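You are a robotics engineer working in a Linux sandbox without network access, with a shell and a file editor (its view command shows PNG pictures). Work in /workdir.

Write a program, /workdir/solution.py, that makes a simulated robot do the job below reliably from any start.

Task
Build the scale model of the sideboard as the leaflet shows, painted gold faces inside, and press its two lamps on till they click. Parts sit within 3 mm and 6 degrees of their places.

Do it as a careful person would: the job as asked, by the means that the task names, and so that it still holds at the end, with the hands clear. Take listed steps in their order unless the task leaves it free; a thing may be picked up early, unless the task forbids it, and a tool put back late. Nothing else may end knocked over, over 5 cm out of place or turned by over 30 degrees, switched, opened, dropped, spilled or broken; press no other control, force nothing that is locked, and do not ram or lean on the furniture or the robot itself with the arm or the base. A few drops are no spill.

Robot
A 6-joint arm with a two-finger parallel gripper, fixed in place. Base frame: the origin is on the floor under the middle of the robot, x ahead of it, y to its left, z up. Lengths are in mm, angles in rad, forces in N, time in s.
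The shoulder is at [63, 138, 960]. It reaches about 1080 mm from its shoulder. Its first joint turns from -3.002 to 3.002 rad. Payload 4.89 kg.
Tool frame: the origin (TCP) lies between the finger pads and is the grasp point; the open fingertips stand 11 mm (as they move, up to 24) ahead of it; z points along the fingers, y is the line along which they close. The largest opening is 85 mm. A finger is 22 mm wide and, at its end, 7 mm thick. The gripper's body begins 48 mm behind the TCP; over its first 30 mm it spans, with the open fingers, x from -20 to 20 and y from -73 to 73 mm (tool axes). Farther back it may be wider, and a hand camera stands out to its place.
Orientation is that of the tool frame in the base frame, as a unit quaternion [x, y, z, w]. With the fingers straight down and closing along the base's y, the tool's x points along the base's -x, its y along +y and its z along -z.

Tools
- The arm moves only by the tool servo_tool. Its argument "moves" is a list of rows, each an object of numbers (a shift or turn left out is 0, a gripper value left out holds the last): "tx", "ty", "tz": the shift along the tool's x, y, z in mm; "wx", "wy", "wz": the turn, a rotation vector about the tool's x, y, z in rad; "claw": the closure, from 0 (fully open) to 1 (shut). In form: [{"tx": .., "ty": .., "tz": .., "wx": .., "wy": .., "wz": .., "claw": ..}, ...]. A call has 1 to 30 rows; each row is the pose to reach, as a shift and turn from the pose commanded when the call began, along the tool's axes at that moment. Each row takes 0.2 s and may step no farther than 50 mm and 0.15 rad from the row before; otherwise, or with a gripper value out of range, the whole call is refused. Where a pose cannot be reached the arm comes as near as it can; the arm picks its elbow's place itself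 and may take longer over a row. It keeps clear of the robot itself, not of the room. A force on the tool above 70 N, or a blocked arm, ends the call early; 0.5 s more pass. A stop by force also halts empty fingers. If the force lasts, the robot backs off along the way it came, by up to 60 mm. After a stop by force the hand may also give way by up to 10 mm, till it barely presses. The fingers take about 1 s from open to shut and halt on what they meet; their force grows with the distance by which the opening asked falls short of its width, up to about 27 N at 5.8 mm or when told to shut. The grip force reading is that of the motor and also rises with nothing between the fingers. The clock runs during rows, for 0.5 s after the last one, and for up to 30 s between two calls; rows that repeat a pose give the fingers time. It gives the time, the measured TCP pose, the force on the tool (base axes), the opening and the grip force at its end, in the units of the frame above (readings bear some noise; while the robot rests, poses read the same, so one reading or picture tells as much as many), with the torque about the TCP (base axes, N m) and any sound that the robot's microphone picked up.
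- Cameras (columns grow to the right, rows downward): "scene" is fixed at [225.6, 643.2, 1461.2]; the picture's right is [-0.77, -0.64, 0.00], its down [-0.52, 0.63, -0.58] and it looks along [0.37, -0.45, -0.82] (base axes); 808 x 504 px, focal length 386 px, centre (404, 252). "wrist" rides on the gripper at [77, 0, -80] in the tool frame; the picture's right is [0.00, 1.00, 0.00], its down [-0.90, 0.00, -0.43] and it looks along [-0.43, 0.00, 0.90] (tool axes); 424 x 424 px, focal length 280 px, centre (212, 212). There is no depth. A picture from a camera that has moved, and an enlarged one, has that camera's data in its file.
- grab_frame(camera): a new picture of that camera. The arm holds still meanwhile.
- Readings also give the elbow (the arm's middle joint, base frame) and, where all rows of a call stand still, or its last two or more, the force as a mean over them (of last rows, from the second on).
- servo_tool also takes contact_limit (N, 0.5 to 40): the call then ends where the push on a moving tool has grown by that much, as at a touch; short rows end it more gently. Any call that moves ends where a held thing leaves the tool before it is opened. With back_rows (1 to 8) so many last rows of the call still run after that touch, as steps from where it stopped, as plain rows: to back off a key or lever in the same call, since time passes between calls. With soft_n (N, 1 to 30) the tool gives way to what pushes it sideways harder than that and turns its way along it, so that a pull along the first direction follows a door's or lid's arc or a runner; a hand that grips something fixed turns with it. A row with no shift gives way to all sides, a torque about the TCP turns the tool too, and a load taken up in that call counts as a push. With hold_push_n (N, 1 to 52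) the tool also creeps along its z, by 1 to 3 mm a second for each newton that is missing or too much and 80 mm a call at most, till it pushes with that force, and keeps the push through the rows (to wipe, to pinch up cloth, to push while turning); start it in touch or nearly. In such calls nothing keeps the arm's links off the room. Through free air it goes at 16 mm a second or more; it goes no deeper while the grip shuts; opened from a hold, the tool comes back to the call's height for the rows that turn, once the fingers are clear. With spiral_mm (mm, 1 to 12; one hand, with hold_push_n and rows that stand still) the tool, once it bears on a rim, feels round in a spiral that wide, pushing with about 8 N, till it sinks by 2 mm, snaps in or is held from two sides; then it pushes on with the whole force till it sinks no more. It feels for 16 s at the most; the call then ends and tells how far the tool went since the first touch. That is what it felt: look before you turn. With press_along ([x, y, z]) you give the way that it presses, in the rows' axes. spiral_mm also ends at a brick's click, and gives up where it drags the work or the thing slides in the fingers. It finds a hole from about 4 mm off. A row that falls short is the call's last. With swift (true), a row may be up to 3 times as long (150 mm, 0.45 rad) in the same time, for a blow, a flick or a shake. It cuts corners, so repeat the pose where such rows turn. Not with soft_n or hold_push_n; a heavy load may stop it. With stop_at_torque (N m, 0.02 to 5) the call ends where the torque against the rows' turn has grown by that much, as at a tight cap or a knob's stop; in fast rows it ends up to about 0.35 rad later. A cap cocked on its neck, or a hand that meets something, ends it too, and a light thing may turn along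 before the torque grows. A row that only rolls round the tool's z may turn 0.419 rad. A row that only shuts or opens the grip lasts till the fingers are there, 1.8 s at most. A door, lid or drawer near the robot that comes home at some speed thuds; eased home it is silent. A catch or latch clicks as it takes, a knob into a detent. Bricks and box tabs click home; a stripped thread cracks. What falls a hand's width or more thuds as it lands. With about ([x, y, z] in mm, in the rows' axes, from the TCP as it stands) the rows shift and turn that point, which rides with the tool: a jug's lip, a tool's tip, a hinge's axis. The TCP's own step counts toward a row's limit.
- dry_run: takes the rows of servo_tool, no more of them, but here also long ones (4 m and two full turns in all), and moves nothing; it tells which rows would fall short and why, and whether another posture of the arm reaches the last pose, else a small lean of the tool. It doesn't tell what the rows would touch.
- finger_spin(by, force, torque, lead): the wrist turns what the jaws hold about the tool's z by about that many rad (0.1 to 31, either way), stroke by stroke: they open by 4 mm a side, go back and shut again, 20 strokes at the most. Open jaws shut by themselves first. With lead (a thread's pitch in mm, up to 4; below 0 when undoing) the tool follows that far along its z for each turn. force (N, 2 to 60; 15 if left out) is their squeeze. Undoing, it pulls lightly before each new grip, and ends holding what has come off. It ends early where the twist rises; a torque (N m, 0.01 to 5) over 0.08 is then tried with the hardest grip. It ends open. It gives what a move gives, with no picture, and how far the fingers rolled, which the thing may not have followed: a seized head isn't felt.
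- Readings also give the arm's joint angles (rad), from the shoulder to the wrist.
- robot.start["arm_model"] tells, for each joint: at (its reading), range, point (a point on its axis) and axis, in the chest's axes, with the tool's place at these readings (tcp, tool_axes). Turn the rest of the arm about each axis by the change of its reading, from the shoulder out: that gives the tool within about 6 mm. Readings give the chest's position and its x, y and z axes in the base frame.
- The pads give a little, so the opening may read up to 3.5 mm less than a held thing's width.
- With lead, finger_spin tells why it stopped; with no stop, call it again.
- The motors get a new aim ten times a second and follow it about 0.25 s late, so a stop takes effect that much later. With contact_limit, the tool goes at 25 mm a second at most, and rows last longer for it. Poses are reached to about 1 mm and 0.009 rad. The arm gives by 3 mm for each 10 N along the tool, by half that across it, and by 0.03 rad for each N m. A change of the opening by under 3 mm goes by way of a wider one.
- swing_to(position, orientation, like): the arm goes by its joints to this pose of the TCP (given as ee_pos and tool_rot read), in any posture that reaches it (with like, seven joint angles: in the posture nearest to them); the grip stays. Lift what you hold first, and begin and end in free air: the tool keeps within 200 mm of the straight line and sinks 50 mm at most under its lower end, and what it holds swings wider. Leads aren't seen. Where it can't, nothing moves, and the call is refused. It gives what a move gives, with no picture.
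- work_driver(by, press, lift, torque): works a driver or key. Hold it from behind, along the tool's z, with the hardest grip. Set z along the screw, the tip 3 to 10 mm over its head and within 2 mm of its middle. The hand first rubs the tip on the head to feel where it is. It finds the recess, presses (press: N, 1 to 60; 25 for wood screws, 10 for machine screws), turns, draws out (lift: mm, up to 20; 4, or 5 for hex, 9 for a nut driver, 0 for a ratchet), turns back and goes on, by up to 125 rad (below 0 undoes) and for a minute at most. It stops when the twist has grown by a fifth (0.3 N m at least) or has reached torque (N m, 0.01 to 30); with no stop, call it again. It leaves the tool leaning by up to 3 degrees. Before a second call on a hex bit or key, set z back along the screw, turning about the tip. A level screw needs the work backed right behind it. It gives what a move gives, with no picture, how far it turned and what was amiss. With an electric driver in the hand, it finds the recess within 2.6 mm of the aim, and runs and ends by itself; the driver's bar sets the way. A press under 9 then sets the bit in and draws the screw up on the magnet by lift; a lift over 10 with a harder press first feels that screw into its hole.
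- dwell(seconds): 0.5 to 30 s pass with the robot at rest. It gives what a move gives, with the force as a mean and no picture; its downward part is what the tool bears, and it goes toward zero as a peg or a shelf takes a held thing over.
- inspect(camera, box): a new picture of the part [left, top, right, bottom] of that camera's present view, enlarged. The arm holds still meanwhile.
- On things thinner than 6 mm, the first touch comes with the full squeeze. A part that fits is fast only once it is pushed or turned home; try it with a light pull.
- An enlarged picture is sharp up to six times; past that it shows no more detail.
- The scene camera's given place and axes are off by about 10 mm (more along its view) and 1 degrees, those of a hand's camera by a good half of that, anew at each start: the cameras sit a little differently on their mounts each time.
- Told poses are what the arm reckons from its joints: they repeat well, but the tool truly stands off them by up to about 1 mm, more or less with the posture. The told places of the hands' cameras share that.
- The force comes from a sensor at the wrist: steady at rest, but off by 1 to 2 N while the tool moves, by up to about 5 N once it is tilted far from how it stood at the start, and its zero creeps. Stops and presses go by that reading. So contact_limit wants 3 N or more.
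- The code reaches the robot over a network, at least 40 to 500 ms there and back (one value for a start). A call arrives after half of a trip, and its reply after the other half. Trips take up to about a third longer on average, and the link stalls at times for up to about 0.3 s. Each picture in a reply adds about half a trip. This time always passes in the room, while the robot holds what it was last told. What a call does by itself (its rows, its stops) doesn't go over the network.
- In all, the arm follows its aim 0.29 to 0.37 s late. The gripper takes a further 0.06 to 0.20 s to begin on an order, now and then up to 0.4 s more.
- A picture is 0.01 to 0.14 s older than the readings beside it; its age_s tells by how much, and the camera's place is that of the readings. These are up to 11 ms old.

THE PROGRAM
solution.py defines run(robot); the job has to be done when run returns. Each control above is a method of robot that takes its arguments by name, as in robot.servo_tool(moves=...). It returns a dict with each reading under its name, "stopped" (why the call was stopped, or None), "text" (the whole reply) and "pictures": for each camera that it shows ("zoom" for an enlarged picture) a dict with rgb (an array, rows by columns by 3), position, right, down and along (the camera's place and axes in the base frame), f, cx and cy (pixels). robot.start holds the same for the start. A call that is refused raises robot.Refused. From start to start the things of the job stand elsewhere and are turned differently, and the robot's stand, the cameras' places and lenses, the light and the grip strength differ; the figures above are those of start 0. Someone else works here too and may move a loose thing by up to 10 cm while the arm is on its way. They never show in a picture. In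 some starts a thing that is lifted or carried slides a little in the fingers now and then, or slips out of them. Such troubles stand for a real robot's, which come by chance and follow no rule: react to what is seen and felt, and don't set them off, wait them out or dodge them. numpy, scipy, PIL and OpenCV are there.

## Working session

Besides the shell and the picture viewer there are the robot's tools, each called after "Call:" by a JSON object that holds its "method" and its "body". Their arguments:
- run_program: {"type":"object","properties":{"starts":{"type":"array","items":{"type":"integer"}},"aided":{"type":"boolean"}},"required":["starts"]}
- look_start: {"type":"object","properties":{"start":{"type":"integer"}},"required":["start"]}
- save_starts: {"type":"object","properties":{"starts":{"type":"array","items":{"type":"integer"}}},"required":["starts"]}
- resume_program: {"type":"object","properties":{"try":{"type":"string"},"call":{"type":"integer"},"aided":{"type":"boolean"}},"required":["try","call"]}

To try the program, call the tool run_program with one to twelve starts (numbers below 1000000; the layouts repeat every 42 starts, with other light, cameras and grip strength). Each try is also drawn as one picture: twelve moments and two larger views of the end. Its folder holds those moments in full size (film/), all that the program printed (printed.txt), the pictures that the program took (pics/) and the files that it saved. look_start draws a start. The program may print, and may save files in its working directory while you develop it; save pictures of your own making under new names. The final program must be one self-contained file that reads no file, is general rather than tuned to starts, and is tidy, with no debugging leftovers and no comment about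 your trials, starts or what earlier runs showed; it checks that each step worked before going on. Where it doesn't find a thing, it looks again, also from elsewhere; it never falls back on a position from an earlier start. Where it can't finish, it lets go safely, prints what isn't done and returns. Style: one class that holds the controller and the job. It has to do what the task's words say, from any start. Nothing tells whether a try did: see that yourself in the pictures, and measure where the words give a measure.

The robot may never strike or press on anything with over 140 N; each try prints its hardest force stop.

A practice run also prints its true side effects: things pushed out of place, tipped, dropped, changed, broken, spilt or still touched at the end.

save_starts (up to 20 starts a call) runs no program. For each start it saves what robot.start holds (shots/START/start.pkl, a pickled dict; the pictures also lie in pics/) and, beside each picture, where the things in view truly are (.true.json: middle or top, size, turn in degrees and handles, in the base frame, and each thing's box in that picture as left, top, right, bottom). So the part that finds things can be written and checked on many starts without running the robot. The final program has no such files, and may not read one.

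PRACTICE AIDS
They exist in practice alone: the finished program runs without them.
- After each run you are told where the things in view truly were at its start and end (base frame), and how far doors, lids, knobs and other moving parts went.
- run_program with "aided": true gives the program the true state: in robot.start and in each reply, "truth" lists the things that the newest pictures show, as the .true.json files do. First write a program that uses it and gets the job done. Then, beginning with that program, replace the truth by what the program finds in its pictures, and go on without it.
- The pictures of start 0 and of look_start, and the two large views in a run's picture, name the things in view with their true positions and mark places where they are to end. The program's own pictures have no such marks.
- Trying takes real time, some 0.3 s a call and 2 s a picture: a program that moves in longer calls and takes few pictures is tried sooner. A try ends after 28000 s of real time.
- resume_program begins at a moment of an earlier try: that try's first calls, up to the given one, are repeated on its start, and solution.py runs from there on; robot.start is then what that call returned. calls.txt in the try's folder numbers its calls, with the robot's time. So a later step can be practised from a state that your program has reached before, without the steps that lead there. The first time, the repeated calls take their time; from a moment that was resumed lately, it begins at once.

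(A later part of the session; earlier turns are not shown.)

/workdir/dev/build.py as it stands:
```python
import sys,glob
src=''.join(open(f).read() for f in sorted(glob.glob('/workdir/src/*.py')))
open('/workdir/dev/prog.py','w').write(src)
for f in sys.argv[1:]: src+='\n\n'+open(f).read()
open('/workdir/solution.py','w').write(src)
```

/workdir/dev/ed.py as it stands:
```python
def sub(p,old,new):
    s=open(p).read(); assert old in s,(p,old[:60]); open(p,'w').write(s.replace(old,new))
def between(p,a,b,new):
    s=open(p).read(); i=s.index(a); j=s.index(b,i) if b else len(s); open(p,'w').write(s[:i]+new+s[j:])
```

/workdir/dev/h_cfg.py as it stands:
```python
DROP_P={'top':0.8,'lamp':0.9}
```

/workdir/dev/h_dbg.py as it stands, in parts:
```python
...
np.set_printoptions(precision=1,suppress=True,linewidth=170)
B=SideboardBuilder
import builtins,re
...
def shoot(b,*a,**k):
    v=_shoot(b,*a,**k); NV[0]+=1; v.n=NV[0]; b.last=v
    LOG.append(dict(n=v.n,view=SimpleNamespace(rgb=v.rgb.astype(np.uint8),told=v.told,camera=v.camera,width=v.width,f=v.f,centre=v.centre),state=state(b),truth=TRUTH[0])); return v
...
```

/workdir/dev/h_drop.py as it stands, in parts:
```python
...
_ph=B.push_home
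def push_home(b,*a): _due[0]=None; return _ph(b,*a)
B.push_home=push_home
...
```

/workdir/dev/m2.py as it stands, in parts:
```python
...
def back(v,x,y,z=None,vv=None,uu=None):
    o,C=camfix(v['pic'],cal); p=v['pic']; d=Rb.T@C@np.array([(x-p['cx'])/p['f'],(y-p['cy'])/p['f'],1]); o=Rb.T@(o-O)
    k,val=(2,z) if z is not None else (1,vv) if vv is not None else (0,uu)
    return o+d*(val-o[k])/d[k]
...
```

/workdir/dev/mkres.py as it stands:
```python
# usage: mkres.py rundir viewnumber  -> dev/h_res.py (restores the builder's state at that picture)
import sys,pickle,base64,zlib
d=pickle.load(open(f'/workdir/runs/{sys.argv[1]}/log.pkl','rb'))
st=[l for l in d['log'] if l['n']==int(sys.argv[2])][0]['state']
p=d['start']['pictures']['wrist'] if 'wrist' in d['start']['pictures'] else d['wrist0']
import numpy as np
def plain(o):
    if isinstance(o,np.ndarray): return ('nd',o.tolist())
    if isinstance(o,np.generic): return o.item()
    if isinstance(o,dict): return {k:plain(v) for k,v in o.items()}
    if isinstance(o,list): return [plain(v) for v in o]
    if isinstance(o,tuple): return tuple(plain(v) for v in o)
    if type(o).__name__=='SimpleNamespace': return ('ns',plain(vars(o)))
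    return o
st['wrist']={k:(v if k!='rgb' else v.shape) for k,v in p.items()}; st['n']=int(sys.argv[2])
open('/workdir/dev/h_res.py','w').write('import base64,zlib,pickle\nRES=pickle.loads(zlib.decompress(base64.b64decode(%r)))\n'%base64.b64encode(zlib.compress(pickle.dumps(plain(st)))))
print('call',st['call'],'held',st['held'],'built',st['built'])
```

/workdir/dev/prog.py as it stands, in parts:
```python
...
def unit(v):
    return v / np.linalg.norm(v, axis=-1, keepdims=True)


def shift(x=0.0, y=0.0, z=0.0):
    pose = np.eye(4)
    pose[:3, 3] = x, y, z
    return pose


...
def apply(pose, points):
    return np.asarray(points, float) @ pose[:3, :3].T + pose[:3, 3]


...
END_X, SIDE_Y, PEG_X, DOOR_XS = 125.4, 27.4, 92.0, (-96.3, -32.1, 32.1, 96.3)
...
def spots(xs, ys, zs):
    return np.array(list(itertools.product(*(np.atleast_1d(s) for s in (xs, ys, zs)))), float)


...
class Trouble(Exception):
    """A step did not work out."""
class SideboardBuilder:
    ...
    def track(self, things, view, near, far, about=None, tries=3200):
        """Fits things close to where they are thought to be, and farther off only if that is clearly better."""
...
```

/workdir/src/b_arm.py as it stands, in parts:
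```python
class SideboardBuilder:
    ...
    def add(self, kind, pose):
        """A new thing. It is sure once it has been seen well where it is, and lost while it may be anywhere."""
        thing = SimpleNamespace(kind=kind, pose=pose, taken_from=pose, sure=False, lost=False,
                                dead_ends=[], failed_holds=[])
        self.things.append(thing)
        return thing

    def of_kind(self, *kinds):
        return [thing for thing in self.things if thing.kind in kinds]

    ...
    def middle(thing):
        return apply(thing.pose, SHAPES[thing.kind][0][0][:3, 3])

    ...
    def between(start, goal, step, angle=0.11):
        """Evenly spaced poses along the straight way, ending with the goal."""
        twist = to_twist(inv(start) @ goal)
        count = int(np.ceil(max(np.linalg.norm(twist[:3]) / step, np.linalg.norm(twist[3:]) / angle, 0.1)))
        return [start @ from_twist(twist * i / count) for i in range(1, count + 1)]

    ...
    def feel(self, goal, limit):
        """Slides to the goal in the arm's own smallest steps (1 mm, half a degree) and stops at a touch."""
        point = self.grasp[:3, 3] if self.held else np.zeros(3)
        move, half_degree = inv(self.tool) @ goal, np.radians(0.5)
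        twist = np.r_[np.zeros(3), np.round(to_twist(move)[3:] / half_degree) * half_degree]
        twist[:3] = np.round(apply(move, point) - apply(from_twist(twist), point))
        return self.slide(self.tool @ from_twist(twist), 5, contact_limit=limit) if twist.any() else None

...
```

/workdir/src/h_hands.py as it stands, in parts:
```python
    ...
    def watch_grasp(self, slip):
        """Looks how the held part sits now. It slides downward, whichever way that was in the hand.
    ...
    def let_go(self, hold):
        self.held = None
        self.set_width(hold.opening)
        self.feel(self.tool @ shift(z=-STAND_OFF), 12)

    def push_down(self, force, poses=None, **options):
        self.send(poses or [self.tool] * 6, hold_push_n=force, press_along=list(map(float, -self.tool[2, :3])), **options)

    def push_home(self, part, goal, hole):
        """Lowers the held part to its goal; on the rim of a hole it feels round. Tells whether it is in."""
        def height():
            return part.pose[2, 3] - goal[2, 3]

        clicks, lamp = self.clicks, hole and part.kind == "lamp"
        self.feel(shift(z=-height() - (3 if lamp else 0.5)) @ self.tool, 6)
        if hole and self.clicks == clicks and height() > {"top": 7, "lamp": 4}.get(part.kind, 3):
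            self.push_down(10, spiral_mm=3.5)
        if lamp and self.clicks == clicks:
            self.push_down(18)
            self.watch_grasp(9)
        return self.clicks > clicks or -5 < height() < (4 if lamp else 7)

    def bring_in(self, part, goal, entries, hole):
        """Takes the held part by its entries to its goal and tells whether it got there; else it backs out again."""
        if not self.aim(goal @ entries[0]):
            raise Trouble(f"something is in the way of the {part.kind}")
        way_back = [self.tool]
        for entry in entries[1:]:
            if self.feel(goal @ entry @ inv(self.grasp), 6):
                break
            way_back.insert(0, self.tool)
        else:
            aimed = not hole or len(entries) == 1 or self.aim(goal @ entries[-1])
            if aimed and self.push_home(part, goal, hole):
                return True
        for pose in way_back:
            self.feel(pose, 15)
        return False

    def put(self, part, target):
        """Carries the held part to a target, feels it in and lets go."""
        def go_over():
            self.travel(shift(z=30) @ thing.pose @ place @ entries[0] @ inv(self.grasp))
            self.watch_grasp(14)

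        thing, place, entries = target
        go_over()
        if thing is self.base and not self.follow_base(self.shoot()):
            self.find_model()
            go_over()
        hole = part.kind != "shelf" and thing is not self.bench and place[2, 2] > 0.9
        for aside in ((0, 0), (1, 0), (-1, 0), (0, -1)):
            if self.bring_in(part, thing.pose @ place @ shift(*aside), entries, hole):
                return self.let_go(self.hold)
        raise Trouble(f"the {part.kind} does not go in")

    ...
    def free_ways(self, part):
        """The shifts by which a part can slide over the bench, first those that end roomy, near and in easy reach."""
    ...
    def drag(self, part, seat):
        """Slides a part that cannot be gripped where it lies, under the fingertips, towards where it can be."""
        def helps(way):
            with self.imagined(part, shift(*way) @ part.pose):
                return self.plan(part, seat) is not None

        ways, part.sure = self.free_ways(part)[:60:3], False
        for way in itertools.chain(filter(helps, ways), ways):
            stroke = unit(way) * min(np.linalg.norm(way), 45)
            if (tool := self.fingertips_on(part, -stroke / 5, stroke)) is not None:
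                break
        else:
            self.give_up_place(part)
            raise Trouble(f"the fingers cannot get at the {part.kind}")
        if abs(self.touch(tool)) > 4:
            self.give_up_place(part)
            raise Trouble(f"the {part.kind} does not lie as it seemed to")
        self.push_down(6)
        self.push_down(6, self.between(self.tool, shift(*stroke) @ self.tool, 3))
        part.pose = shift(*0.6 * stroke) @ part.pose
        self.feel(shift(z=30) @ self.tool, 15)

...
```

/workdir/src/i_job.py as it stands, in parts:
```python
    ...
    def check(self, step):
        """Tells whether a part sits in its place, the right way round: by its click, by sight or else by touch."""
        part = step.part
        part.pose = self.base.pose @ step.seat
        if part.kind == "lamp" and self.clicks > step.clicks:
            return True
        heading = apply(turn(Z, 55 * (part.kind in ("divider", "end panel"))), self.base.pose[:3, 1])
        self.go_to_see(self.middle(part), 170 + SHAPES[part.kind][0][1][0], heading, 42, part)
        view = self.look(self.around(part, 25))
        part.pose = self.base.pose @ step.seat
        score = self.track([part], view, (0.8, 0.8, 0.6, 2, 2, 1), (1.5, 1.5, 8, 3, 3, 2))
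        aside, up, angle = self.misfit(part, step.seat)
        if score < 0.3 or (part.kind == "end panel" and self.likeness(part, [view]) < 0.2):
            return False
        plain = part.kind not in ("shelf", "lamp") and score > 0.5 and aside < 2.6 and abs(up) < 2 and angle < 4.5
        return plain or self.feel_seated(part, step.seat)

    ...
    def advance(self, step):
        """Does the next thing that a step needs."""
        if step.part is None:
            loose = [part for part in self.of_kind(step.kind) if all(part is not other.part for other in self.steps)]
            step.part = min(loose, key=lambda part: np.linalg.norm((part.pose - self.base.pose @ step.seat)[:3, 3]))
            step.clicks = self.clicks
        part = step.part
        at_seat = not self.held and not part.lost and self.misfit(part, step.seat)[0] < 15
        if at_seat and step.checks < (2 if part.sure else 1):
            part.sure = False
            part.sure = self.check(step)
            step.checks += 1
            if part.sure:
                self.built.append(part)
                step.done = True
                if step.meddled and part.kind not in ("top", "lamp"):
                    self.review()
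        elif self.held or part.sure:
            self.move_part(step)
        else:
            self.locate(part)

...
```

View /tmp/m.png

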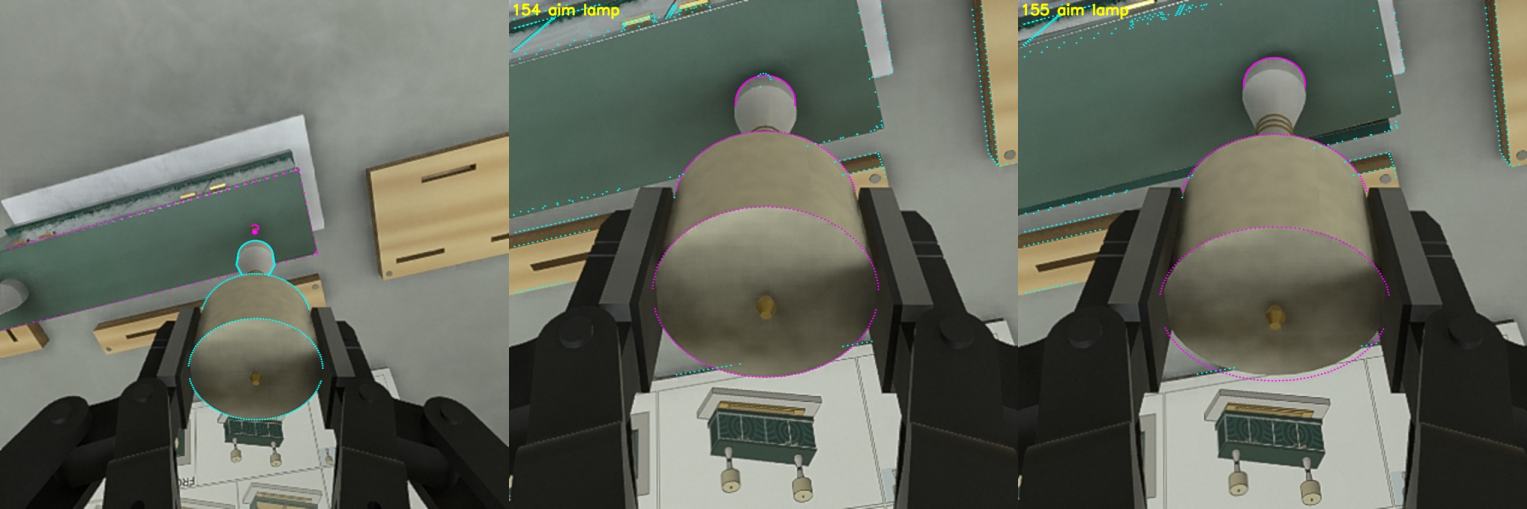

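```bash
cd /workdir; cat > /tmp/e.py <<'E'
import sys; sys.path.insert(0,'dev')
from ed import *
between('src/h_hands.py','    def push_home','    def bring_in','''    def push_home(self, part, goal, hole):
        """Lowers the held part to its goal and tells whether it is in.

        A tab that meets the rim of its slot feels round for it; a lamp that is on its peg is pressed till it clicks.
        """
        def height():
            return part.pose[2, 3] - goal[2, 3]

        clicks, lamp = self.clicks, hole and part.kind == "lamp"
        self.feel(shift(z=-height() - (3 if lamp else 0.5)) @ self.tool, 6)
        if lamp and self.clicks == clicks and height() < 5.5:
            self.push_down(18)
            self.watch_grasp(9)
        elif hole and not lamp and height() > (7 if part.kind == "top" else 3):
            self.push_down(10, spiral_mm=3.5)
        return self.clicks > clicks or -5 < height() < (4 if lamp else 7)

    def over_peg(self, pose):
        """Looks where the top stands now, and shifts a lamp's pose to be over the nearer peg."""
        top = self.of_kind("top")[0]
        self.track([top], self.shoot(), (0.8, 0.8, 0.05, 0.05, 0.05, 0.3), (5, 5, 0.05, 0.05, 0.05, 1.5))
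        x, y, _ = min(apply(top.pose, spots((-PEG_X, PEG_X), 0, 0)) - pose[:3, 3], key=np.linalg.norm)
        return shift(x, y) @ pose

''')
sub('src/h_hands.py','''        for aside in ((0, 0), (1, 0), (-1, 0), (0, -1)):
            if self.bring_in(part, thing.pose @ place @ shift(*aside), entries, hole):
''','''        for aside in np.array([(0, 0), (1, 0), (-1, 0), (0, -1), (0, 1)]):
            goal = thing.pose @ place
            if hole and part.kind == "lamp":
                goal, aside = self.over_peg(goal), 1.5 * aside
            if self.bring_in(part, goal @ shift(*aside), entries, hole):
''')
sub('src/h_hands.py','''        ways, part.sure = self.free_ways(part)[:60:3], False
''','''        in_vain = [way for place, way in part.drags if np.linalg.norm(place - self.middle(part)) < 5]
        ways = [way for way in self.free_ways(part) if all(unit(way) @ tried < 0.85 for tried in in_vain)][:60:3]
        part.sure = False
''')
sub('src/h_hands.py','''        self.push_down(6)
        self.push_down(6, self''','''        part.drags.append((self.middle(part), unit(way)))
        self.push_down(6)
        self.push_down(6, self''')
sub('src/b_arm.py','dead_ends=[], failed_holds=[])','dead_ends=[], failed_holds=[], drags=[])')
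sub('src/i_job.py','''        plain = part.kind not in''','''        if part.kind == "top" and aside > 1.5 + step.tries / 20:
            return False
        plain = part.kind not in''')
sub('src/i_job.py','''            if part.sure:
                self.built.append(part)
''','''            if part.sure:
                part.pose = self.base.pose @ step.seat
                self.built.append(part)
''')
E
python3 /tmp/e.py; python3 dev/build.py dev/h_dbg.py; python3 dev/replay.py 020_start5 28; tail -3 /tmp/rep/detail.txt
python3 dev/build.py dev/h_dbg.py dev/h_drop.py dev/h_cfg.py
```

```text
 seated divider v27 True [0.73, 0.72] [0.2 -0.1 0.5] true-est [0. 0.5 0.] tilt 0/0 t 0
end panel #65 (5, ([0. , 0. , 64.4]), (-1.0), 0.0, 'base')
 pre v28 0.72 [229.6 84.5 15.9 89.6 0.1]
```

Call:
{"method": "run_program", "body": {"starts": [46,47,48,49], "aided": true}}

```text
start 46: the program ran to its end; ended at 918 s after 443 calls; force stops 0; side effects: none; picture: runs/029_start46/film.png
truly, at the start (base frame, mm): model end panel middle [826.0, 278.0, 782.0], turned 45.0 degrees; model end panel middle [914.0, 189.0, 782.0], turned -135.0 degrees; model divider middle [750.0, 510.0, 747.0], turned 145.0 degrees; model shelf middle [750.0, 171.0, 757.0], turned 39.0 degrees; model shelf middle [813.0, 113.0, 757.0], turned 45.0 degrees; long model panel middle [697.0, 470.0, 782.0], turned -45.0 degrees; left-hand model door middle [434.0, 590.0, 782.0], turned -45.0 degrees; left-hand model door middle [445.0, 692.0, 782.0], turned -45.0 degrees; right-hand model door middle [363.0, 660.0, 782.0], turned -45.0 degrees; right-hand model door middle [512.0, 625.0, 782.0], turned -45.0 degrees; model top middle [473.0, 326.0, 751.0], turned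 -42.0 degrees; model lamp middle [305.0, 475.0, 784.0], turned -12.0 degrees; model lamp middle [213.0, 614.0, 784.0], turned 118.0 degrees; model base middle [605.0, 378.0, 766.0], turned -45.0 degrees
truly, at the end (base frame, mm): model end panel middle [518.0, 465.0, 818.0], turned -135.0 degrees; left-hand model door middle [516.0, 426.0, 818.0], turned -45.0 degrees; left-hand model door middle [607.0, 335.0, 818.0], turned -45.0 degrees; right-hand model door middle [653.0, 290.0, 818.0], turned -45.0 degrees; right-hand model door middle [562.0, 381.0, 818.0], turned -45.0 degrees; model top middle [605.0, 379.0, 856.0], turned -45.0 degrees; model lamp middle [670.0, 314.0, 904.0], turned 91.0 degrees; model lamp middle [540.0, 444.0, 904.0], turned 58.0 degrees; model base middle [605.0, 378.0, 766.0], turned -45.0 degrees
 LOST #327 top w60 at [-28. -63. 162.]
 study v116 top True 0.70 [-59.5 -130.6 8.8 3.4 0.4] true-est [-0.1 0.3 1.6] tilt 0/0
 LOST #378 lamp w44.0 at [-266. -129. 161.]
 study v134 lamp True 0.78 [-284.2 -143.1 -0.4 -65.4 0.1] true-est [-0.9 -0.1 0.7] tilt 0/0
something is in the way of the lamp
The sideboard is built.
JUDGE 0.0 0.1 0.1 1.1 1.5 0.7 0.8 0.7 0.4 0.2 1.1 1.1 0.9
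t 918.1 cpu 157 calls 443 pics 154

start 47: the program ran to its end; ended at 989 s after 432 calls; force stops 0; side effects: none; picture: runs/029_start47/film.png
truly, at the start (base frame, mm): model end panel middle [755.0, 278.0, 782.0], turned 45.0 degrees; model end panel middle [843.0, 189.0, 782.0], turned -135.0 degrees; model divider middle [839.0, 106.0, 748.0], turned -161.0 degrees; model shelf middle [679.0, 177.0, 757.0], turned 45.0 degrees; model shelf middle [742.0, 113.0, 757.0], turned 45.0 degrees; long model panel middle [626.0, 470.0, 782.0], turned -45.0 degrees; left-hand model door middle [363.0, 590.0, 782.0], turned -45.0 degrees; left-hand model door middle [374.0, 692.0, 782.0], turned -45.0 degrees; right-hand model door middle [293.0, 660.0, 782.0], turned -45.0 degrees; right-hand model door middle [441.0, 625.0, 782.0], turned -45.0 degrees; model top middle [460.0, 254.0, 751.0], turned -40.0 degrees; model lamp middle [352.0, 788.0, 784.0], turned 109.0 degrees; model lamp middle [294.0, 553.0, 784.0], turned 158.0 degrees; model base middle [534.0, 378.0, 766.0], turned -45.0 degrees
truly, at the end (base frame, mm): model end panel middle [447.0, 465.0, 818.0], turned -135.0 degrees; long model panel middle [554.0, 399.0, 818.0], turned -45.0 degrees; left-hand model door middle [445.0, 426.0, 818.0], turned -45.0 degrees; left-hand model door middle [535.0, 335.0, 818.0], turned -45.0 degrees; right-hand model door middle [581.0, 290.0, 818.0], turned -45.0 degrees; right-hand model door middle [490.0, 381.0, 818.0], turned -45.0 degrees; model top middle [536.0, 382.0, 857.0], turned -45.0 degrees; model lamp middle [471.0, 447.0, 904.0], turned 105.0 degrees; model lamp middle [600.0, 316.0, 904.0], turned 153.0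 degrees; model base middle [533.0, 378.0, 766.0], turned -45.0 degrees
the divider is no longer where it was
 study v22 divider False 0.03 [374. 50.5 20.4 53. 85.5] true-est [-35.4 -24.7 72.1] tilt 98/85
 LOST #351 top w60 at [ 1. 1. 128.]
 study v125 top True 0.59 [-1.1 2. 114.9 179.9 0.4] true-est [0.3 -1.3 1.3] tilt 0/0
 LOST #399 lamp w44.0 at [-380. 161. 166.]
 study v144 lamp True 0.81 [-420. 164.1 0.9 55.5 0.1] true-est [-0.1 1.1 -0.7] tilt 0/0
The sideboard is built.
JUDGE 1.0 0.9 1.1 0.9 1.6 2.3 0.2 0.7 0.4 0.2 5.2 3.6 5.0
t 989.0 cpu 194 calls 432 pics 152

start 48: the program ran to its end; ended at 898 s after 436 calls; force stops 0; side effects: none; picture: runs/029_start48/film.png
truly, at the start (base frame, mm): model end panel middle [861.0, 384.0, 782.0], turned 45.0 degrees; model end panel middle [949.0, 295.0, 782.0], turned -135.0 degrees; model divider middle [654.0, 268.0, 747.0], turned 126.0 degrees; model shelf middle [781.0, 288.0, 757.0], turned 44.0 degrees; model shelf middle [849.0, 219.0, 757.0], turned 45.0 degrees; long model panel middle [732.0, 576.0, 782.0], turned -45.0 degrees; left-hand model door middle [470.0, 696.0, 782.0], turned -45.0 degrees; left-hand model door middle [480.0, 798.0, 782.0], turned -45.0 degrees; right-hand model door middle [399.0, 767.0, 782.0], turned -45.0 degrees; right-hand model door middle [547.0, 731.0, 782.0], turned -45.0 degrees; model top middle [529.0, 422.0, 751.0], turned -37.0 degrees; model lamp middle [347.0, 610.0, 784.0], turned 49.0 degrees; model lamp middle [573.0, 783.0, 784.0], turned 102.0 degrees
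truly, at the end (base frame, mm): model end panel middle [553.0, 572.0, 818.0], turned -135.0 degrees; long model panel middle [660.0, 506.0, 818.0], turned -45.0 degrees; left-hand model door middle [552.0, 533.0, 818.0], turned -45.0 degrees; left-hand model door middle [643.0, 443.0, 818.0], turned -45.0 degrees; right-hand model door middle [689.0, 397.0, 818.0], turned -45.0 degrees; right-hand model door middle [597.0, 487.0, 818.0], turned -45.0 degrees; model top middle [640.0, 486.0, 857.0], turned -45.0 degrees; model lamp middle [575.0, 550.0, 904.0], turned 63.0 degrees; model lamp middle [706.0, 420.0, 904.0], turned 80.0 degrees; model base middle [640.0, 485.0, 766.0], turned -45.0 degrees
 LOST #326 lamp w44.0 at [-209. 110. 163.]
 study v117 lamp True 0.65 [-250.4 130.9 10.7 -89.9 76.5] true-est [0.8 -0.3 -1.6] tilt 77/76
 LOST #401 lamp w44.0 at [-244. -77. 162.]
 study v145 lamp True 0.82 [-296.1 -118.1 0.5 35.5 0.1] true-est [-0.8 -1. -0.5] tilt 0/0
The sideboard is built.
JUDGE 0.0 0.1 0.9 0.9 1.5 1.7 0.2 0.9 0.7 1.0 1.8 0.9 0.1
t 898.2 cpu 145 calls 436 pics 154

start 49: the program ran to its end; ended at 960 s after 427 calls; force stops 0; side effects: none; picture: runs/029_start49/film.png
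truly, at the start (base frame, mm): model end panel middle [719.0, 384.0, 782.0], turned 45.0 degrees; model end panel middle [808.0, 295.0, 782.0], turned -135.0 degrees; model divider middle [757.0, 445.0, 747.0], turned 57.0 degrees; model shelf middle [640.0, 278.0, 757.0], turned 44.0 degrees; model shelf middle [708.0, 224.0, 757.0], turned 50.0 degrees; long model panel middle [590.0, 576.0, 782.0], turned -45.0 degrees; left-hand model door middle [328.0, 696.0, 782.0], turned -45.0 degrees; left-hand model door middle [339.0, 798.0, 782.0], turned -45.0 degrees; right-hand model door middle [257.0, 767.0, 782.0], turned -45.0 degrees; right-hand model door middle [406.0, 731.0, 782.0], turned -45.0 degrees; model top middle [431.0, 363.0, 751.0], turned -55.0 degrees; model lamp middle [266.0, 539.0, 784.0], turned -5.0 degrees; model lamp middle [162.0, 698.0, 784.0], turned -166.0 degrees; model base middle [499.0, 484.0, 766.0], turned -45.0 degrees
truly, at the end (base frame, mm): model end panel middle [586.0, 397.0, 818.0], turned 45.0 degrees; left-hand model door middle [410.0, 532.0, 818.0], turned -45.0 degrees; left-hand model door middle [501.0, 442.0, 818.0], turned -45.0 degrees; right-hand model door middle [546.0, 396.0, 818.0], turned -45.0 degrees; right-hand model door middle [455.0, 487.0, 818.0], turned -45.0 degrees; model top middle [498.0, 484.0, 856.0], turned -45.0 degrees; model lamp middle [563.0, 419.0, 904.0], turned 42.0 degrees; model lamp middle [433.0, 549.0, 904.0], turned 166.0 degrees; model base middle [499.0, 484.0, 766.0], turned -45.0 degrees
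 LOST #354 lamp w44.0 at [30. -12. 160.]
 study v128 lamp True 0.80 [-25.5 -27.1 120. -67.7 0.1] true-est [-0.1 0.4 0.3] tilt 0/0
 LOST #411 lamp w44.0 at [-92. -1. 148.]
 study v151 lamp True 0.83 [-92. 0. 120.3 -1.1 0.1] true-est [0.6 0.3 0.] tilt 0/0
The sideboard is built.
JUDGE 0.0 0.1 0.1 0.9 1.5 0.7 0.8 1.0 1.3 1.0 1.1 1.1 0.9
t 959.2 cpu 154 calls 427 pics 152
```

```bash
cd /workdir; sed -n '/LOST #351/,$p' runs/029_start47/detail.txt | cut -c1-140; ls runs/029_start47/v12[5-9]* runs/029_start47/v13*
```

```text
 LOST #351 top w60 at [ 1. 1. 128.]
the top slipped out of the fingers; trying again
 #352 the held thing left the tool; the commanded pose is now the measured one w=0.0 
 id top [0.33, 0.33, 0.33, 0.32]
 id top [0.33, 0.33, 0.33, 0.33]
 rummage v123 top True 0.33 [-0.8 1.9 114.8 179.9 0.4] true-est [0.4 -1.4 1.4] tilt 0/0
 base v124 True 0.9 [0.2 -0.1 -0.]
 base v125 True 0.9 [-0.1 0. -0.]
 id top [0.59, 0.59, 0.59, 0.59]
 id top [0.59, 0.59, 0.59, 0.59]
 study v125 top True 0.59 [-1.1 2. 114.9 179.9 0.4] true-est [0.3 -1.3 1.3] tilt 0/0
 base v126 True 0.75 [0.1 -0. 0.]
 seated top v126 True [0.65, 0.64] [1.7 0.7 0.5] true-est [-0.9 1.8 1.6] tilt 0/0 t 825.9
 base v127 True 0.65 [0. 0. 0.]
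 base v128 True 0.65 [0. 0. 0.]
 id lamp [0.83, 0.83, 0.83, 0.83]
 id lamp [0.83, 0.83, 0.83, 0.83]
 study v128 lamp True 0.83 [-292.1 -45.9 0.3 49.8 0.1] true-est [0.3 1.9 -0.1] tilt 0/0
lamp #372 (44.0, ([0. , 0. , 85.1]), (-1.0), 0.0, 'base')
 pre v129 0.81 [-292.2 -45.8 0.3 49.3 0.1]
 pre v130 0.81 [-292.5 -46. 0.4 49.3 0.1]
 grasp v131 #379 0.71 [-0.6 0.2 -0.1] true-est [0.3 1.1 -0.1] tilt 0/0
 grasp v132 #382 0.71 [-0.4 0.1 -0.1] true-est [1.1 1.5 -0.4] tilt 0/0
 base v133 True 0.9 [-0. -0.1 -0.]
 grasp v135 #386 0.73 [-0.4 0.1 -0.1] true-est [1.3 1.6 -0.1] tilt 0/0
 #387 the force on the tool changed by as much as was asked; the commanded pose now lies w=43.6 snap
 home lamp #387 True [0.2 0.4 1.2 -0.1 -0. -0.1]
 seated lamp v135 True [0.73, 0.73] [0. 0. 0.] true-est [-1.4 5. 0.8] tilt 0/0 t 873.6
lamp #389 (44.0, ([0. , 0. , 85.1]), (-1.0), 0.0, 'base')
 pre v136 0.79 [-417.7 161.9 0. 45.6 0.3]
 pre v137 0.73 [-417.7 161.8 0.1 45.5 0.3]
 grasp v138 #396 0.64 [-0.4 0.6 -0.4] true-est [-0.1 0.9 0.2] tilt 0/0
 #398 w=52.0 thud
 (injected)
 LOST #399 lamp w44.0 at [-380. 161. 166.]
the lamp slipped out of the fingers; trying again
 id lamp [0.79, 0.78, 0.78, 0.78]
 id lamp [0.78, 0.78, 0.78, 0.78]
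 rummage v142 lamp True 0.78 [-420.1 163.9 0.3 49.7 0.1] true-est [0. 1.2 -0.1] tilt 0/0
 base v143 True 0.78 [-0. 0. -0.]
 base v144 True 0.78 [-0. 0. -0.]
 id lamp [0.81, 0.8, 0.8, 0.8]
 id lamp [0.81, 0.81, 0.81, 0.81]
 study v144 lamp True 0.81 [-420. 164.1 0.9 55.5 0.1] true-est [-0.1 1.1 -0.7] tilt 0/0
lamp #413 (44.0, ([0. , 0. , 85.1]), (-1.0), 0.0, 'base')
 pre v145 0.85 [-420.2 164.2 0.9 55.6 0.1]
 pre v146 0.84 [-420.5 163.9 0.9 55.5 0.1]
 grasp v147 #420 0.73 [-0.8 0.3 0.1] true-est [0.4 0.9 -0.6] tilt 0/0
 grasp v148 #423 0.72 [-1. 0.7 0.2] true-est [0.4 1.3 0.] tilt 0/0
 base v149 True 0.91 [0.1 0.1 -0.]
 grasp v151 #427 0.75 [-1. 0.7 0.2] true-est [0.2 0.8 -0.] tilt 0/0
 #428 the force on the tool changed by as much as was asked; the commanded pose now lies w=44.0 snap
 home lamp #428 True [0.4 0.7 1.2 0. 0.1 -0.1]
 seated lamp v151 True [0.75, 0.75] [0. 0. 0.] true-est [-1.4 6. 0.8] tilt 0/0 t 986.4
The sideboard is built.
JUDGE 1.0 0.9 1.1 0.9 1.6 2.3 0.2 0.7 0.4 0.2 5.2 3.6 5.0
t 989.0 cpu 194 calls 432 pics 152
runs/029_start47/v125_studytop.jpg
runs/029_start47/v126_checktop.jpg
runs/029_start47/v128_studylamp.jpg
runs/029_start47/v129_prelamp.jpg
runs/029_start47/v130_prelamp.jpg
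runs/029_start47/v131_aimlamp.jpg
runs/029_start47/v132_aimlamp.jpg
runs/029_start47/v135_aimlamp.jpg
runs/029_start47/v135_checklamp.jpg
runs/029_start47/v136_prelamp.jpg
runs/029_start47/v137_prelamp.jpg
runs/029_start47/v138_aimlamp.jpg
```

```bash
cd /workdir; cat > /tmp/e.py <<'E'
import sys; sys.path.insert(0,'dev')
from ed import *
between('src/h_hands.py','    def over_peg','    def bring_in','''    def peg_offset(self, seat):
        """Looks where the top stands now, and tells how far aside of a lamp's seat its peg is."""
        top = self.of_kind("top")[0]
        self.track([top], self.shoot(), (0.8, 0.8, 0.05, 0.05, 0.05, 0.3), (6, 6, 0.05, 0.05, 0.05, 1.5))
        return min(apply(top.pose, spots((-PEG_X, PEG_X), 0, 0)) - seat[:3, 3], key=np.linalg.norm)[:2]

    def square_top(self, seat):
        """The loose panels let the top stand a little aside; the held lamp, once on its peg, draws it back."""
        way = shift(*(seat - self.held.pose)[:2, 3])
        if np.linalg.norm(way[:3, 3]) > 1:
            self.feel(way @ self.tool, 5)
            self.of_kind("top")[0].pose = way @ self.of_kind("top")[0].pose

''')
between('src/h_hands.py','        for aside in np.array([(0, 0)','        raise Trouble(f"the {part.kind} does not go in','''        goal, lamp = thing.pose @ place, hole and part.kind == "lamp"
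        for aside in np.array([(0, 0), (1, 0), (-1, 0), (0, -1), (0, 1)]):
            aimed = shift(*self.peg_offset(goal)) @ goal @ shift(*1.5 * aside) if lamp else goal @ shift(*aside)
            if self.bring_in(part, aimed, entries, hole):
                if lamp:
                    self.square_top(goal)
                return self.let_go(self.hold)
''')
E
python3 /tmp/e.py; python3 dev/mkres.py 029_start47 128;  python3 dev/build.py dev/h_res.py dev/h_dbg.py
```

```text
call 372 held [] built [1, 19, 11, 12, 14, 15, 13, 7, 9, 10, 8, 16]
```

Call:
{"method": "resume_program", "body": {"try": "029_start47", "call": 372, "aided": true}}

```text
start 47: the program ran to its end; ended at 842 s after 4 calls; force stops 0; side effects: none; picture: runs/030_start47/film.png
truly, at the start (base frame, mm): model end panel middle [755.0, 278.0, 782.0], turned 45.0 degrees; model end panel middle [843.0, 189.0, 782.0], turned -135.0 degrees; model divider middle [839.0, 106.0, 748.0], turned -161.0 degrees; model shelf middle [679.0, 177.0, 757.0], turned 45.0 degrees; model shelf middle [742.0, 113.0, 757.0], turned 45.0 degrees; long model panel middle [626.0, 470.0, 782.0], turned -45.0 degrees; left-hand model door middle [363.0, 590.0, 782.0], turned -45.0 degrees; left-hand model door middle [374.0, 692.0, 782.0], turned -45.0 degrees; right-hand model door middle [293.0, 660.0, 782.0], turned -45.0 degrees; right-hand model door middle [441.0, 625.0, 782.0], turned -45.0 degrees; model top middle [460.0, 254.0, 751.0], turned -40.0 degrees; model lamp middle [352.0, 788.0, 784.0], turned 109.0 degrees; model lamp middle [294.0, 553.0, 784.0], turned 158.0 degrees; model base middle [534.0, 378.0, 766.0], turned -45.0 degrees
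truly, at the end (base frame, mm): model end panel middle [447.0, 465.0, 818.0], turned -135.0 degrees; long model panel middle [553.0, 398.0, 818.0], turned -45.0 degrees; left-hand model door middle [445.0, 426.0, 818.0], turned -45.0 degrees; left-hand model door middle [535.0, 335.0, 818.0], turned -45.0 degrees; right-hand model door middle [581.0, 290.0, 818.0], turned -45.0 degrees; right-hand model door middle [490.0, 381.0, 818.0], turned -45.0 degrees; model top middle [534.0, 380.0, 857.0], turned -45.0 degrees; model lamp middle [352.0, 788.0, 784.0], turned 109.0 degrees; model lamp middle [294.0, 553.0, 784.0], turned 158.0 degrees; model base middle [533.0, 378.0, 766.0], turned -45.0 degrees
                         ~~~~~~~~~^^^^^^^^^^^^^^^^^^^^^^^
  File "solution.py", line 1259, in look
    if not self.follow_base(view):
           ~~~~~~~~~~~~~~~~^^^^^^
  File "solution.py", line 1812, in g
    pre=(b.base.pose.copy() if b.base else None); r=f(b,*a,**k); after(b,r,pre,*a); return r
                                                                 ~~~~~^^^^^^^^^^^^
  File "solution.py", line 1838, in <lambda>
    wrap('follow_base',lambda b,r,pre,v:det(f'  base v{b.last.n} {r} {max(b.scores)}',tw(inv(pre)@b.base.pose)[[0,1,5]]))
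                                                                          ^^^^^^^^
AttributeError: 'SideboardBuilder' object has no attribute 'scores'

JUDGE 0.0 0.9 1.1 0.9 1.6 0.9 0.2 0.7 0.4 0.2 2.7 405.6 238.2
t 841.2 cpu 0 calls 376 pics 130
```

```bash
cd /workdir; sed -i 's/^B=SideboardBuilder$/B=SideboardBuilder; B.scores=[0]; B.best=0/' dev/h_dbg.py; python3 dev/build.py dev/h_res.py dev/h_dbg.py
```

```text
(no output)
```

Call:
{"method": "resume_program", "body": {"try": "029_start47", "call": 372, "aided": true}}

```text
start 47: the program ran to its end; ended at 924 s after 48 calls; force stops 0; side effects: none; picture: runs/031_start47/film.png
truly, at the start (base frame, mm): model end panel middle [755.0, 278.0, 782.0], turned 45.0 degrees; model end panel middle [843.0, 189.0, 782.0], turned -135.0 degrees; model divider middle [839.0, 106.0, 748.0], turned -161.0 degrees; model shelf middle [679.0, 177.0, 757.0], turned 45.0 degrees; model shelf middle [742.0, 113.0, 757.0], turned 45.0 degrees; long model panel middle [626.0, 470.0, 782.0], turned -45.0 degrees; left-hand model door middle [363.0, 590.0, 782.0], turned -45.0 degrees; left-hand model door middle [374.0, 692.0, 782.0], turned -45.0 degrees; right-hand model door middle [293.0, 660.0, 782.0], turned -45.0 degrees; right-hand model door middle [441.0, 625.0, 782.0], turned -45.0 degrees; model top middle [460.0, 254.0, 751.0], turned -40.0 degrees; model lamp middle [352.0, 788.0, 784.0], turned 109.0 degrees; model lamp middle [294.0, 553.0, 784.0], turned 158.0 degrees; model base middle [534.0, 378.0, 766.0], turned -45.0 degrees
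truly, at the end (base frame, mm): model end panel middle [447.0, 465.0, 818.0], turned -135.0 degrees; long model panel middle [553.0, 398.0, 818.0], turned -45.0 degrees; left-hand model door middle [445.0, 426.0, 818.0], turned -45.0 degrees; left-hand model door middle [535.0, 335.0, 818.0], turned -45.0 degrees; right-hand model door middle [581.0, 290.0, 818.0], turned -45.0 degrees; right-hand model door middle [490.0, 381.0, 818.0], turned -45.0 degrees; model top middle [533.0, 378.0, 856.0], turned -45.0 degrees; model lamp middle [469.0, 443.0, 904.0], turned 108.0 degrees; model lamp middle [598.0, 313.0, 904.0], turned 158.0 degrees; model base middle [533.0, 378.0, 766.0], turned -45.0 degrees
The sideboard is built.
JUDGE ? 0.9 245.2 ? ? 0.9 0.2 0.7 0.4 0.2 0.5 0.1 1.1
t 924.0 cpu 13 calls 420 pics 147
```

```bash
cd /workdir; cat > dev/h_cfg.py <<'E'
DROP_P={'back panel':1}
STOP_AT='left door'
E
python3 dev/build.py dev/h_dbg.py dev/h_drop.py dev/h_cfg.py
```

```text
(no output)
```

Call:
{"method": "run_program", "body": {"starts": [50,51,52,53], "aided": true}}

```text
start 50: the program ran to its end; ended at 655 s after 248 calls; force stops 0; side effects: none; picture: runs/032_start50/film.png
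truly, at the start (base frame, mm): model end panel middle [719.0, 384.0, 782.0], turned 45.0 degrees; model end panel middle [808.0, 295.0, 782.0], turned -135.0 degrees; model divider middle [823.0, 227.0, 747.0], turned -95.0 degrees; model shelf middle [643.0, 283.0, 757.0], turned 45.0 degrees; model shelf middle [707.0, 219.0, 757.0], turned 45.0 degrees; long model panel middle [590.0, 576.0, 782.0], turned -45.0 degrees; left-hand model door middle [328.0, 696.0, 782.0], turned -45.0 degrees; left-hand model door middle [339.0, 798.0, 782.0], turned -45.0 degrees; right-hand model door middle [257.0, 767.0, 782.0], turned -45.0 degrees; right-hand model door middle [406.0, 731.0, 782.0], turned -45.0 degrees; model top middle [360.0, 436.0, 751.0], turned -56.0 degrees; model lamp middle [515.0, 868.0, 784.0], turned -11.0 degrees; model lamp middle [159.0, 643.0, 784.0], turned 18.0 degrees; model base middle [499.0, 484.0, 766.0], turned -45.0 degrees; leaflet middle [742.0, 620.0, 873.0], turned -49.0 degrees
truly, at the end (base frame, mm): model end panel middle [411.0, 571.0, 818.0], turned -135.0 degrees; model end panel middle [587.0, 396.0, 818.0], turned 45.0 degrees; model divider middle [498.0, 484.0, 818.0], turned -135.0 degrees; model shelf middle [453.0, 528.0, 820.0], turned 135.0 degrees; model shelf middle [543.0, 439.0, 821.0], turned 134.0 degrees; long model panel middle [524.0, 514.0, 790.0], turned -46.0 degrees; left-hand model door middle [328.0, 696.0, 782.0], turned -45.0 degrees; left-hand model door middle [339.0, 798.0, 782.0], turned -45.0 degrees; right-hand model door middle [257.0, 767.0, 782.0], turned -45.0 degrees; right-hand model door middle [406.0, 731.0, 782.0], turned -45.0 degrees; model top middle [360.0, 436.0, 751.0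], turned -56.0 degrees; model lamp middle [515.0, 868.0, 784.0], turned -11.0 degrees; model lamp middle [159.0, 643.0, 784.0], turned 18.0 degrees; model base middle [499.0, 484.0, 766.0], turned -45.0 degrees
 drag #47
 LOST #195 back panel w5 at [-1. 36. 68.]
 study v67 back panel False 0.22 [-10.7 177.6 10.6 -3.9 34.7] true-est [ 17.6 -135. -71.6] tilt 20/35
 study v73 back panel False 0.19 [-20.2 53.4 27.6 0.1 25.2] true-est [16.1 -2.6 0.9] tilt 20/25
no place to look from
no place to look from
no place to look from
no place to look from
no place to look from
no place to look from
no place to look from
no place to look from
no place to look from
no place to look from
no place to look from
no place to look from
no place to look from
no place to look from
Stopped: the back panel could not be put in its place. Not done: back panel, left door, left door, right door, right door, top, lamp, lamp
JUDGE 1.0 1.1 1.6 1.8 0.9 30.5 187.2 310.4 252.1 365.4 180.4 467.4 314.4
t 654.3 cpu 210 calls 248 pics 78

start 51: the program ran to its end; ended at 680 s after 257 calls; force stops 0; side effects: none; picture: runs/032_start51/film.png
truly, at the start (base frame, mm): model end panel middle [826.0, 136.0, 782.0], turned 45.0 degrees; model end panel middle [914.0, 48.0, 782.0], turned -135.0 degrees; model divider middle [688.0, -47.0, 747.0], turned -100.0 degrees; model shelf middle [750.0, 35.0, 757.0], turned 45.0 degrees; model shelf middle [813.0, -28.0, 757.0], turned 45.0 degrees; long model panel middle [697.0, 329.0, 782.0], turned -45.0 degrees; left-hand model door middle [434.0, 448.0, 782.0], turned -45.0 degrees; left-hand model door middle [445.0, 551.0, 782.0], turned -45.0 degrees; right-hand model door middle [363.0, 519.0, 782.0], turned -45.0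 degrees; right-hand model door middle [512.0, 484.0, 782.0], turned -45.0 degrees; model top middle [507.0, 157.0, 751.0], turned -50.0 degrees; model lamp middle [313.0, 400.0, 784.0], turned -173.0 degrees; model lamp middle [635.0, 650.0, 784.0], turned 114.0 degrees; model base middle [605.0, 237.0, 766.0], turned -45.0 degrees
truly, at the end (base frame, mm): model end panel middle [518.0, 323.0, 818.0], turned -135.0 degrees; model end panel middle [692.0, 150.0, 818.0], turned 45.0 degrees; model divider middle [605.0, 237.0, 818.0], turned -135.0 degrees; model shelf middle [560.0, 281.0, 820.0], turned 136.0 degrees; model shelf middle [649.0, 193.0, 820.0], turned 135.0 degrees; long model panel middle [628.0, 265.0, 791.0], turned -45.0 degrees; left-hand model door middle [434.0, 448.0, 782.0], turned -45.0 degrees; left-hand model door middle [445.0, 551.0, 782.0], turned -45.0 degrees; right-hand model door middle [363.0, 519.0, 782.0], turned -45.0 degrees; right-hand model door middle [512.0, 484.0, 782.0], turned -45.0 degrees; model top middle [507.0, 157.0, 751.0], turned -50.0 degrees; model lamp middle [313.0, 400.0, 784.0], turned -173.0 degrees; model lamp middle [635.0, 650.0, 784.0], turned 114.0 degrees; model base middle [605.0, 237.0, 766.0], turned -45.0 degrees
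 LOST #190 back panel w5 at [-0. 35. 69.]
 study v67 back panel False 0.17 [-1.3 45. 16.9 179.4 12.9] true-est [1.9 0.1 9.6] tilt 15/13
 study v73 back panel False 0.17 [-22.2 44.5 34.1 -179.8 19.] true-est [-18. 1.4 -6.9] tilt 15/19
 study v79 back panel False 0.18 [ 40.1 51.9 17.4 -179.4 19.5] true-est [45.3 2.5 9.7] tilt 15/20
no place to look from
no place to look from
no place to look from
no place to look from
no place to look from
no place to look from
no place to look from
no place to look from
no place to look from
no place to look from
no place to look from
no place to look from
no place to look from
no place to look from
Stopped: the back panel could not be put in its place. Not done: back panel, left door, left door, right door, right door, top, lamp, lamp
JUDGE 0.0 0.9 0.1 0.9 0.7 28.6 186.3 309.6 252.1 365.4 164.1 440.3 274.8
t 680.2 cpu 222 calls 257 pics 84

start 52: the program ran to its end; ended at 1846 s after 451 calls; force stops 0; side effects: none; picture: runs/032_start52/film.png
truly, at the start (base frame, mm): model end panel middle [790.0, 384.0, 782.0], turned 45.0 degrees; model end panel middle [879.0, 295.0, 782.0], turned -135.0 degrees; model divider middle [872.0, 409.0, 747.0], turned 124.0 degrees; model shelf middle [714.0, 283.0, 757.0], turned 45.0 degrees; model shelf middle [777.0, 225.0, 757.0], turned 50.0 degrees; long model panel middle [661.0, 576.0, 782.0], turned -45.0 degrees; left-hand model door middle [399.0, 696.0, 782.0], turned -45.0 degrees; left-hand model door middle [409.0, 798.0, 782.0], turned -45.0 degrees; right-hand model door middle [328.0, 767.0, 782.0], turned -45.0 degrees; right-hand model door middle [477.0, 731.0, 782.0], turned -45.0 degrees; model top middle [493.0, 357.0, 751.0], turned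 145.0 degrees; model lamp middle [233.0, 593.0, 784.0], turned -108.0 degrees; model lamp middle [375.0, 501.0, 784.0], turned -42.0 degrees
truly, at the end (base frame, mm): model end panel middle [726.0, 433.0, 750.0], turned 71.0 degrees; model end panel middle [879.0, 295.0, 782.0], turned -135.0 degrees; model divider middle [569.0, 484.0, 818.0], turned -134.0 degrees; model shelf middle [714.0, 283.0, 757.0], turned 45.0 degrees; model shelf middle [777.0, 225.0, 757.0], turned 50.0 degrees; long model panel middle [661.0, 576.0, 782.0], turned -45.0 degrees; left-hand model door middle [399.0, 696.0, 782.0], turned -45.0 degrees; left-hand model door middle [409.0, 798.0, 782.0], turned -45.0 degrees; right-hand model door middle [328.0, 767.0, 782.0], turned -45.0 degrees; right-hand model door middle [477.0, 731.0, 782.0], turned -45.0 degrees; model top middle [493.0, 357.0, 751.0], turned 145.0 degrees; model lamp middle [233.0, 593.0, 784.0], turned -108.0 degrees; model lamp middle [375.0, 501.0, 784.0], turned -42.0 degrees; model base middle [569.0, 484.0, 766.0], turned -45.0 degrees
 LOST #93 end panel w5 at [125. 84. 111.]
 study v41 end panel True 0.78 [169. 86.3 8.5 117.4 81.3] true-est [-0.8 -1.6 0.3] tilt 82/81
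 drag #112
 drag #122
 drag #132
 drag #142
 drag #152
the fingers cannot get at the end panel
the fingers cannot get at the end panel
 drag #184
the fingers cannot get at the end panel
the fingers cannot get at the end panel
the fingers cannot get at the end panel
the fingers cannot get at the end panel
the end panel is no longer where it was
the end panel is no longer where it was
the end panel is no longer where it was
 study v95 end panel False 0.35 [138.5 96.7 7.8 -157.6 59.5] true-est [0.6 7.3 -3.7] tilt 82/59
 study v101 end panel False 0.32 [128.1 92.1 8.4 -161.2 53.3] true-est [-12.8 10.1 -6.4] tilt 82/53
the fingers cannot get at the end panel
the fingers cannot get at the end panel
the fingers cannot get at the end panel
 study v125 end panel False 0.29 [123.7 91. 7.7 -155.7 57.8] true-est [-14. 6.3 -1.9] tilt 82/58
 study v131 end panel False 0.32 [128.2 92.7 7.3 -160.7 53.9] true-est [-12.3 9.2 -5.2] tilt 82/54
 study v137 end panel False 0.33 [138.9 96.3 8.6 -156.5 57.6] true-est [1.2 8.5 -5.1] tilt 82/58
 study v159 end panel False 0.16 [-272.4 34.2 15.3 0. 3.7] true-est [419.8 37.1 -33.4] tilt 82/4
the end panel is not to be found
the fingers cannot get at the end panel
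Stopped: the end panel could not be put in its place. Not done: end panel, end panel, shelf, shelf, back panel, left door, left door, right door, righ
JUDGE 0.0 288.3 104.1 316.3 196.7 108.8 186.8 309.8 251.9 365.0 181.2 297.1 182.6
t 1845.8 cpu 1072 calls 451 pics 170

start 53: the program ran to its end; ended at 500 s after 227 calls; force stops 0; side effects: none; picture: runs/032_start53/film.png
truly, at the start (base frame, mm): model end panel middle [896.0, 348.0, 782.0], turned 45.0 degrees; model end panel middle [985.0, 260.0, 782.0], turned -135.0 degrees; model divider middle [726.0, 153.0, 747.0], turned 88.0 degrees; model shelf middle [820.0, 247.0, 757.0], turned 45.0 degrees; model shelf middle [884.0, 184.0, 757.0], turned 45.0 degrees; long model panel middle [767.0, 541.0, 782.0], turned -45.0 degrees; left-hand model door middle [505.0, 660.0, 782.0], turned -45.0 degrees; left-hand model door middle [515.0, 763.0, 782.0], turned -45.0 degrees; right-hand model door middle [434.0, 731.0, 782.0], turned -45.0 degrees; right-hand model door middle [583.0, 696.0, 782.0], turned -45.0 degrees; model top middle [544.0, 393.0, 751.0], turned -29.0 degrees; model lamp middle [343.0, 706.0, 784.0], turned 171.0 degrees; model lamp middle [514.0, 840.0, 784.0], turned 32.0 degrees
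truly, at the end (base frame, mm): model end panel middle [588.0, 536.0, 818.0], turned -135.0 degrees; model end panel middle [762.0, 362.0, 818.0], turned 45.0 degrees; model divider middle [675.0, 449.0, 818.0], turned -135.0 degrees; model shelf middle [631.0, 493.0, 820.0], turned 135.0 degrees; model shelf middle [719.0, 405.0, 820.0], turned 135.0 degrees; long model panel middle [695.0, 469.0, 818.0], turned -45.0 degrees; left-hand model door middle [505.0, 660.0, 782.0], turned -45.0 degrees; left-hand model door middle [515.0, 763.0, 782.0], turned -45.0 degrees; right-hand model door middle [434.0, 731.0, 782.0], turned -45.0 degrees; right-hand model door middle [583.0, 696.0, 782.0], turned -45.0 degrees; model top middle [544.0, 393.0, 751.0], turned -29.0 degrees; model lamp middle [343.0, 706.0, 784.0], turned 171.0 degrees; model lamp middle [514.0, 840.0, 784.0], turned 32.0 degrees; model base middle [675.0, 449.0, 766.0], turned -45.0 degrees
 LOST #49 divider w49.0 at [227. -192. 43.]
 study v27 divider True 0.74 [227.8 -189.6 11.1 134.3 98.] true-est [0.2 0.3 1.6] tilt 98/98
test over
Stopped: the left door could not be put in its place. Not done: left door, left door, right door, right door, top, lamp, lamp
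JUDGE 0.0 0.1 0.1 0.7 0.7 0.9 185.9 309.0 251.9 365.0 176.7 523.0 350.0
t 499.6 cpu 116 calls 227 pics 77
```

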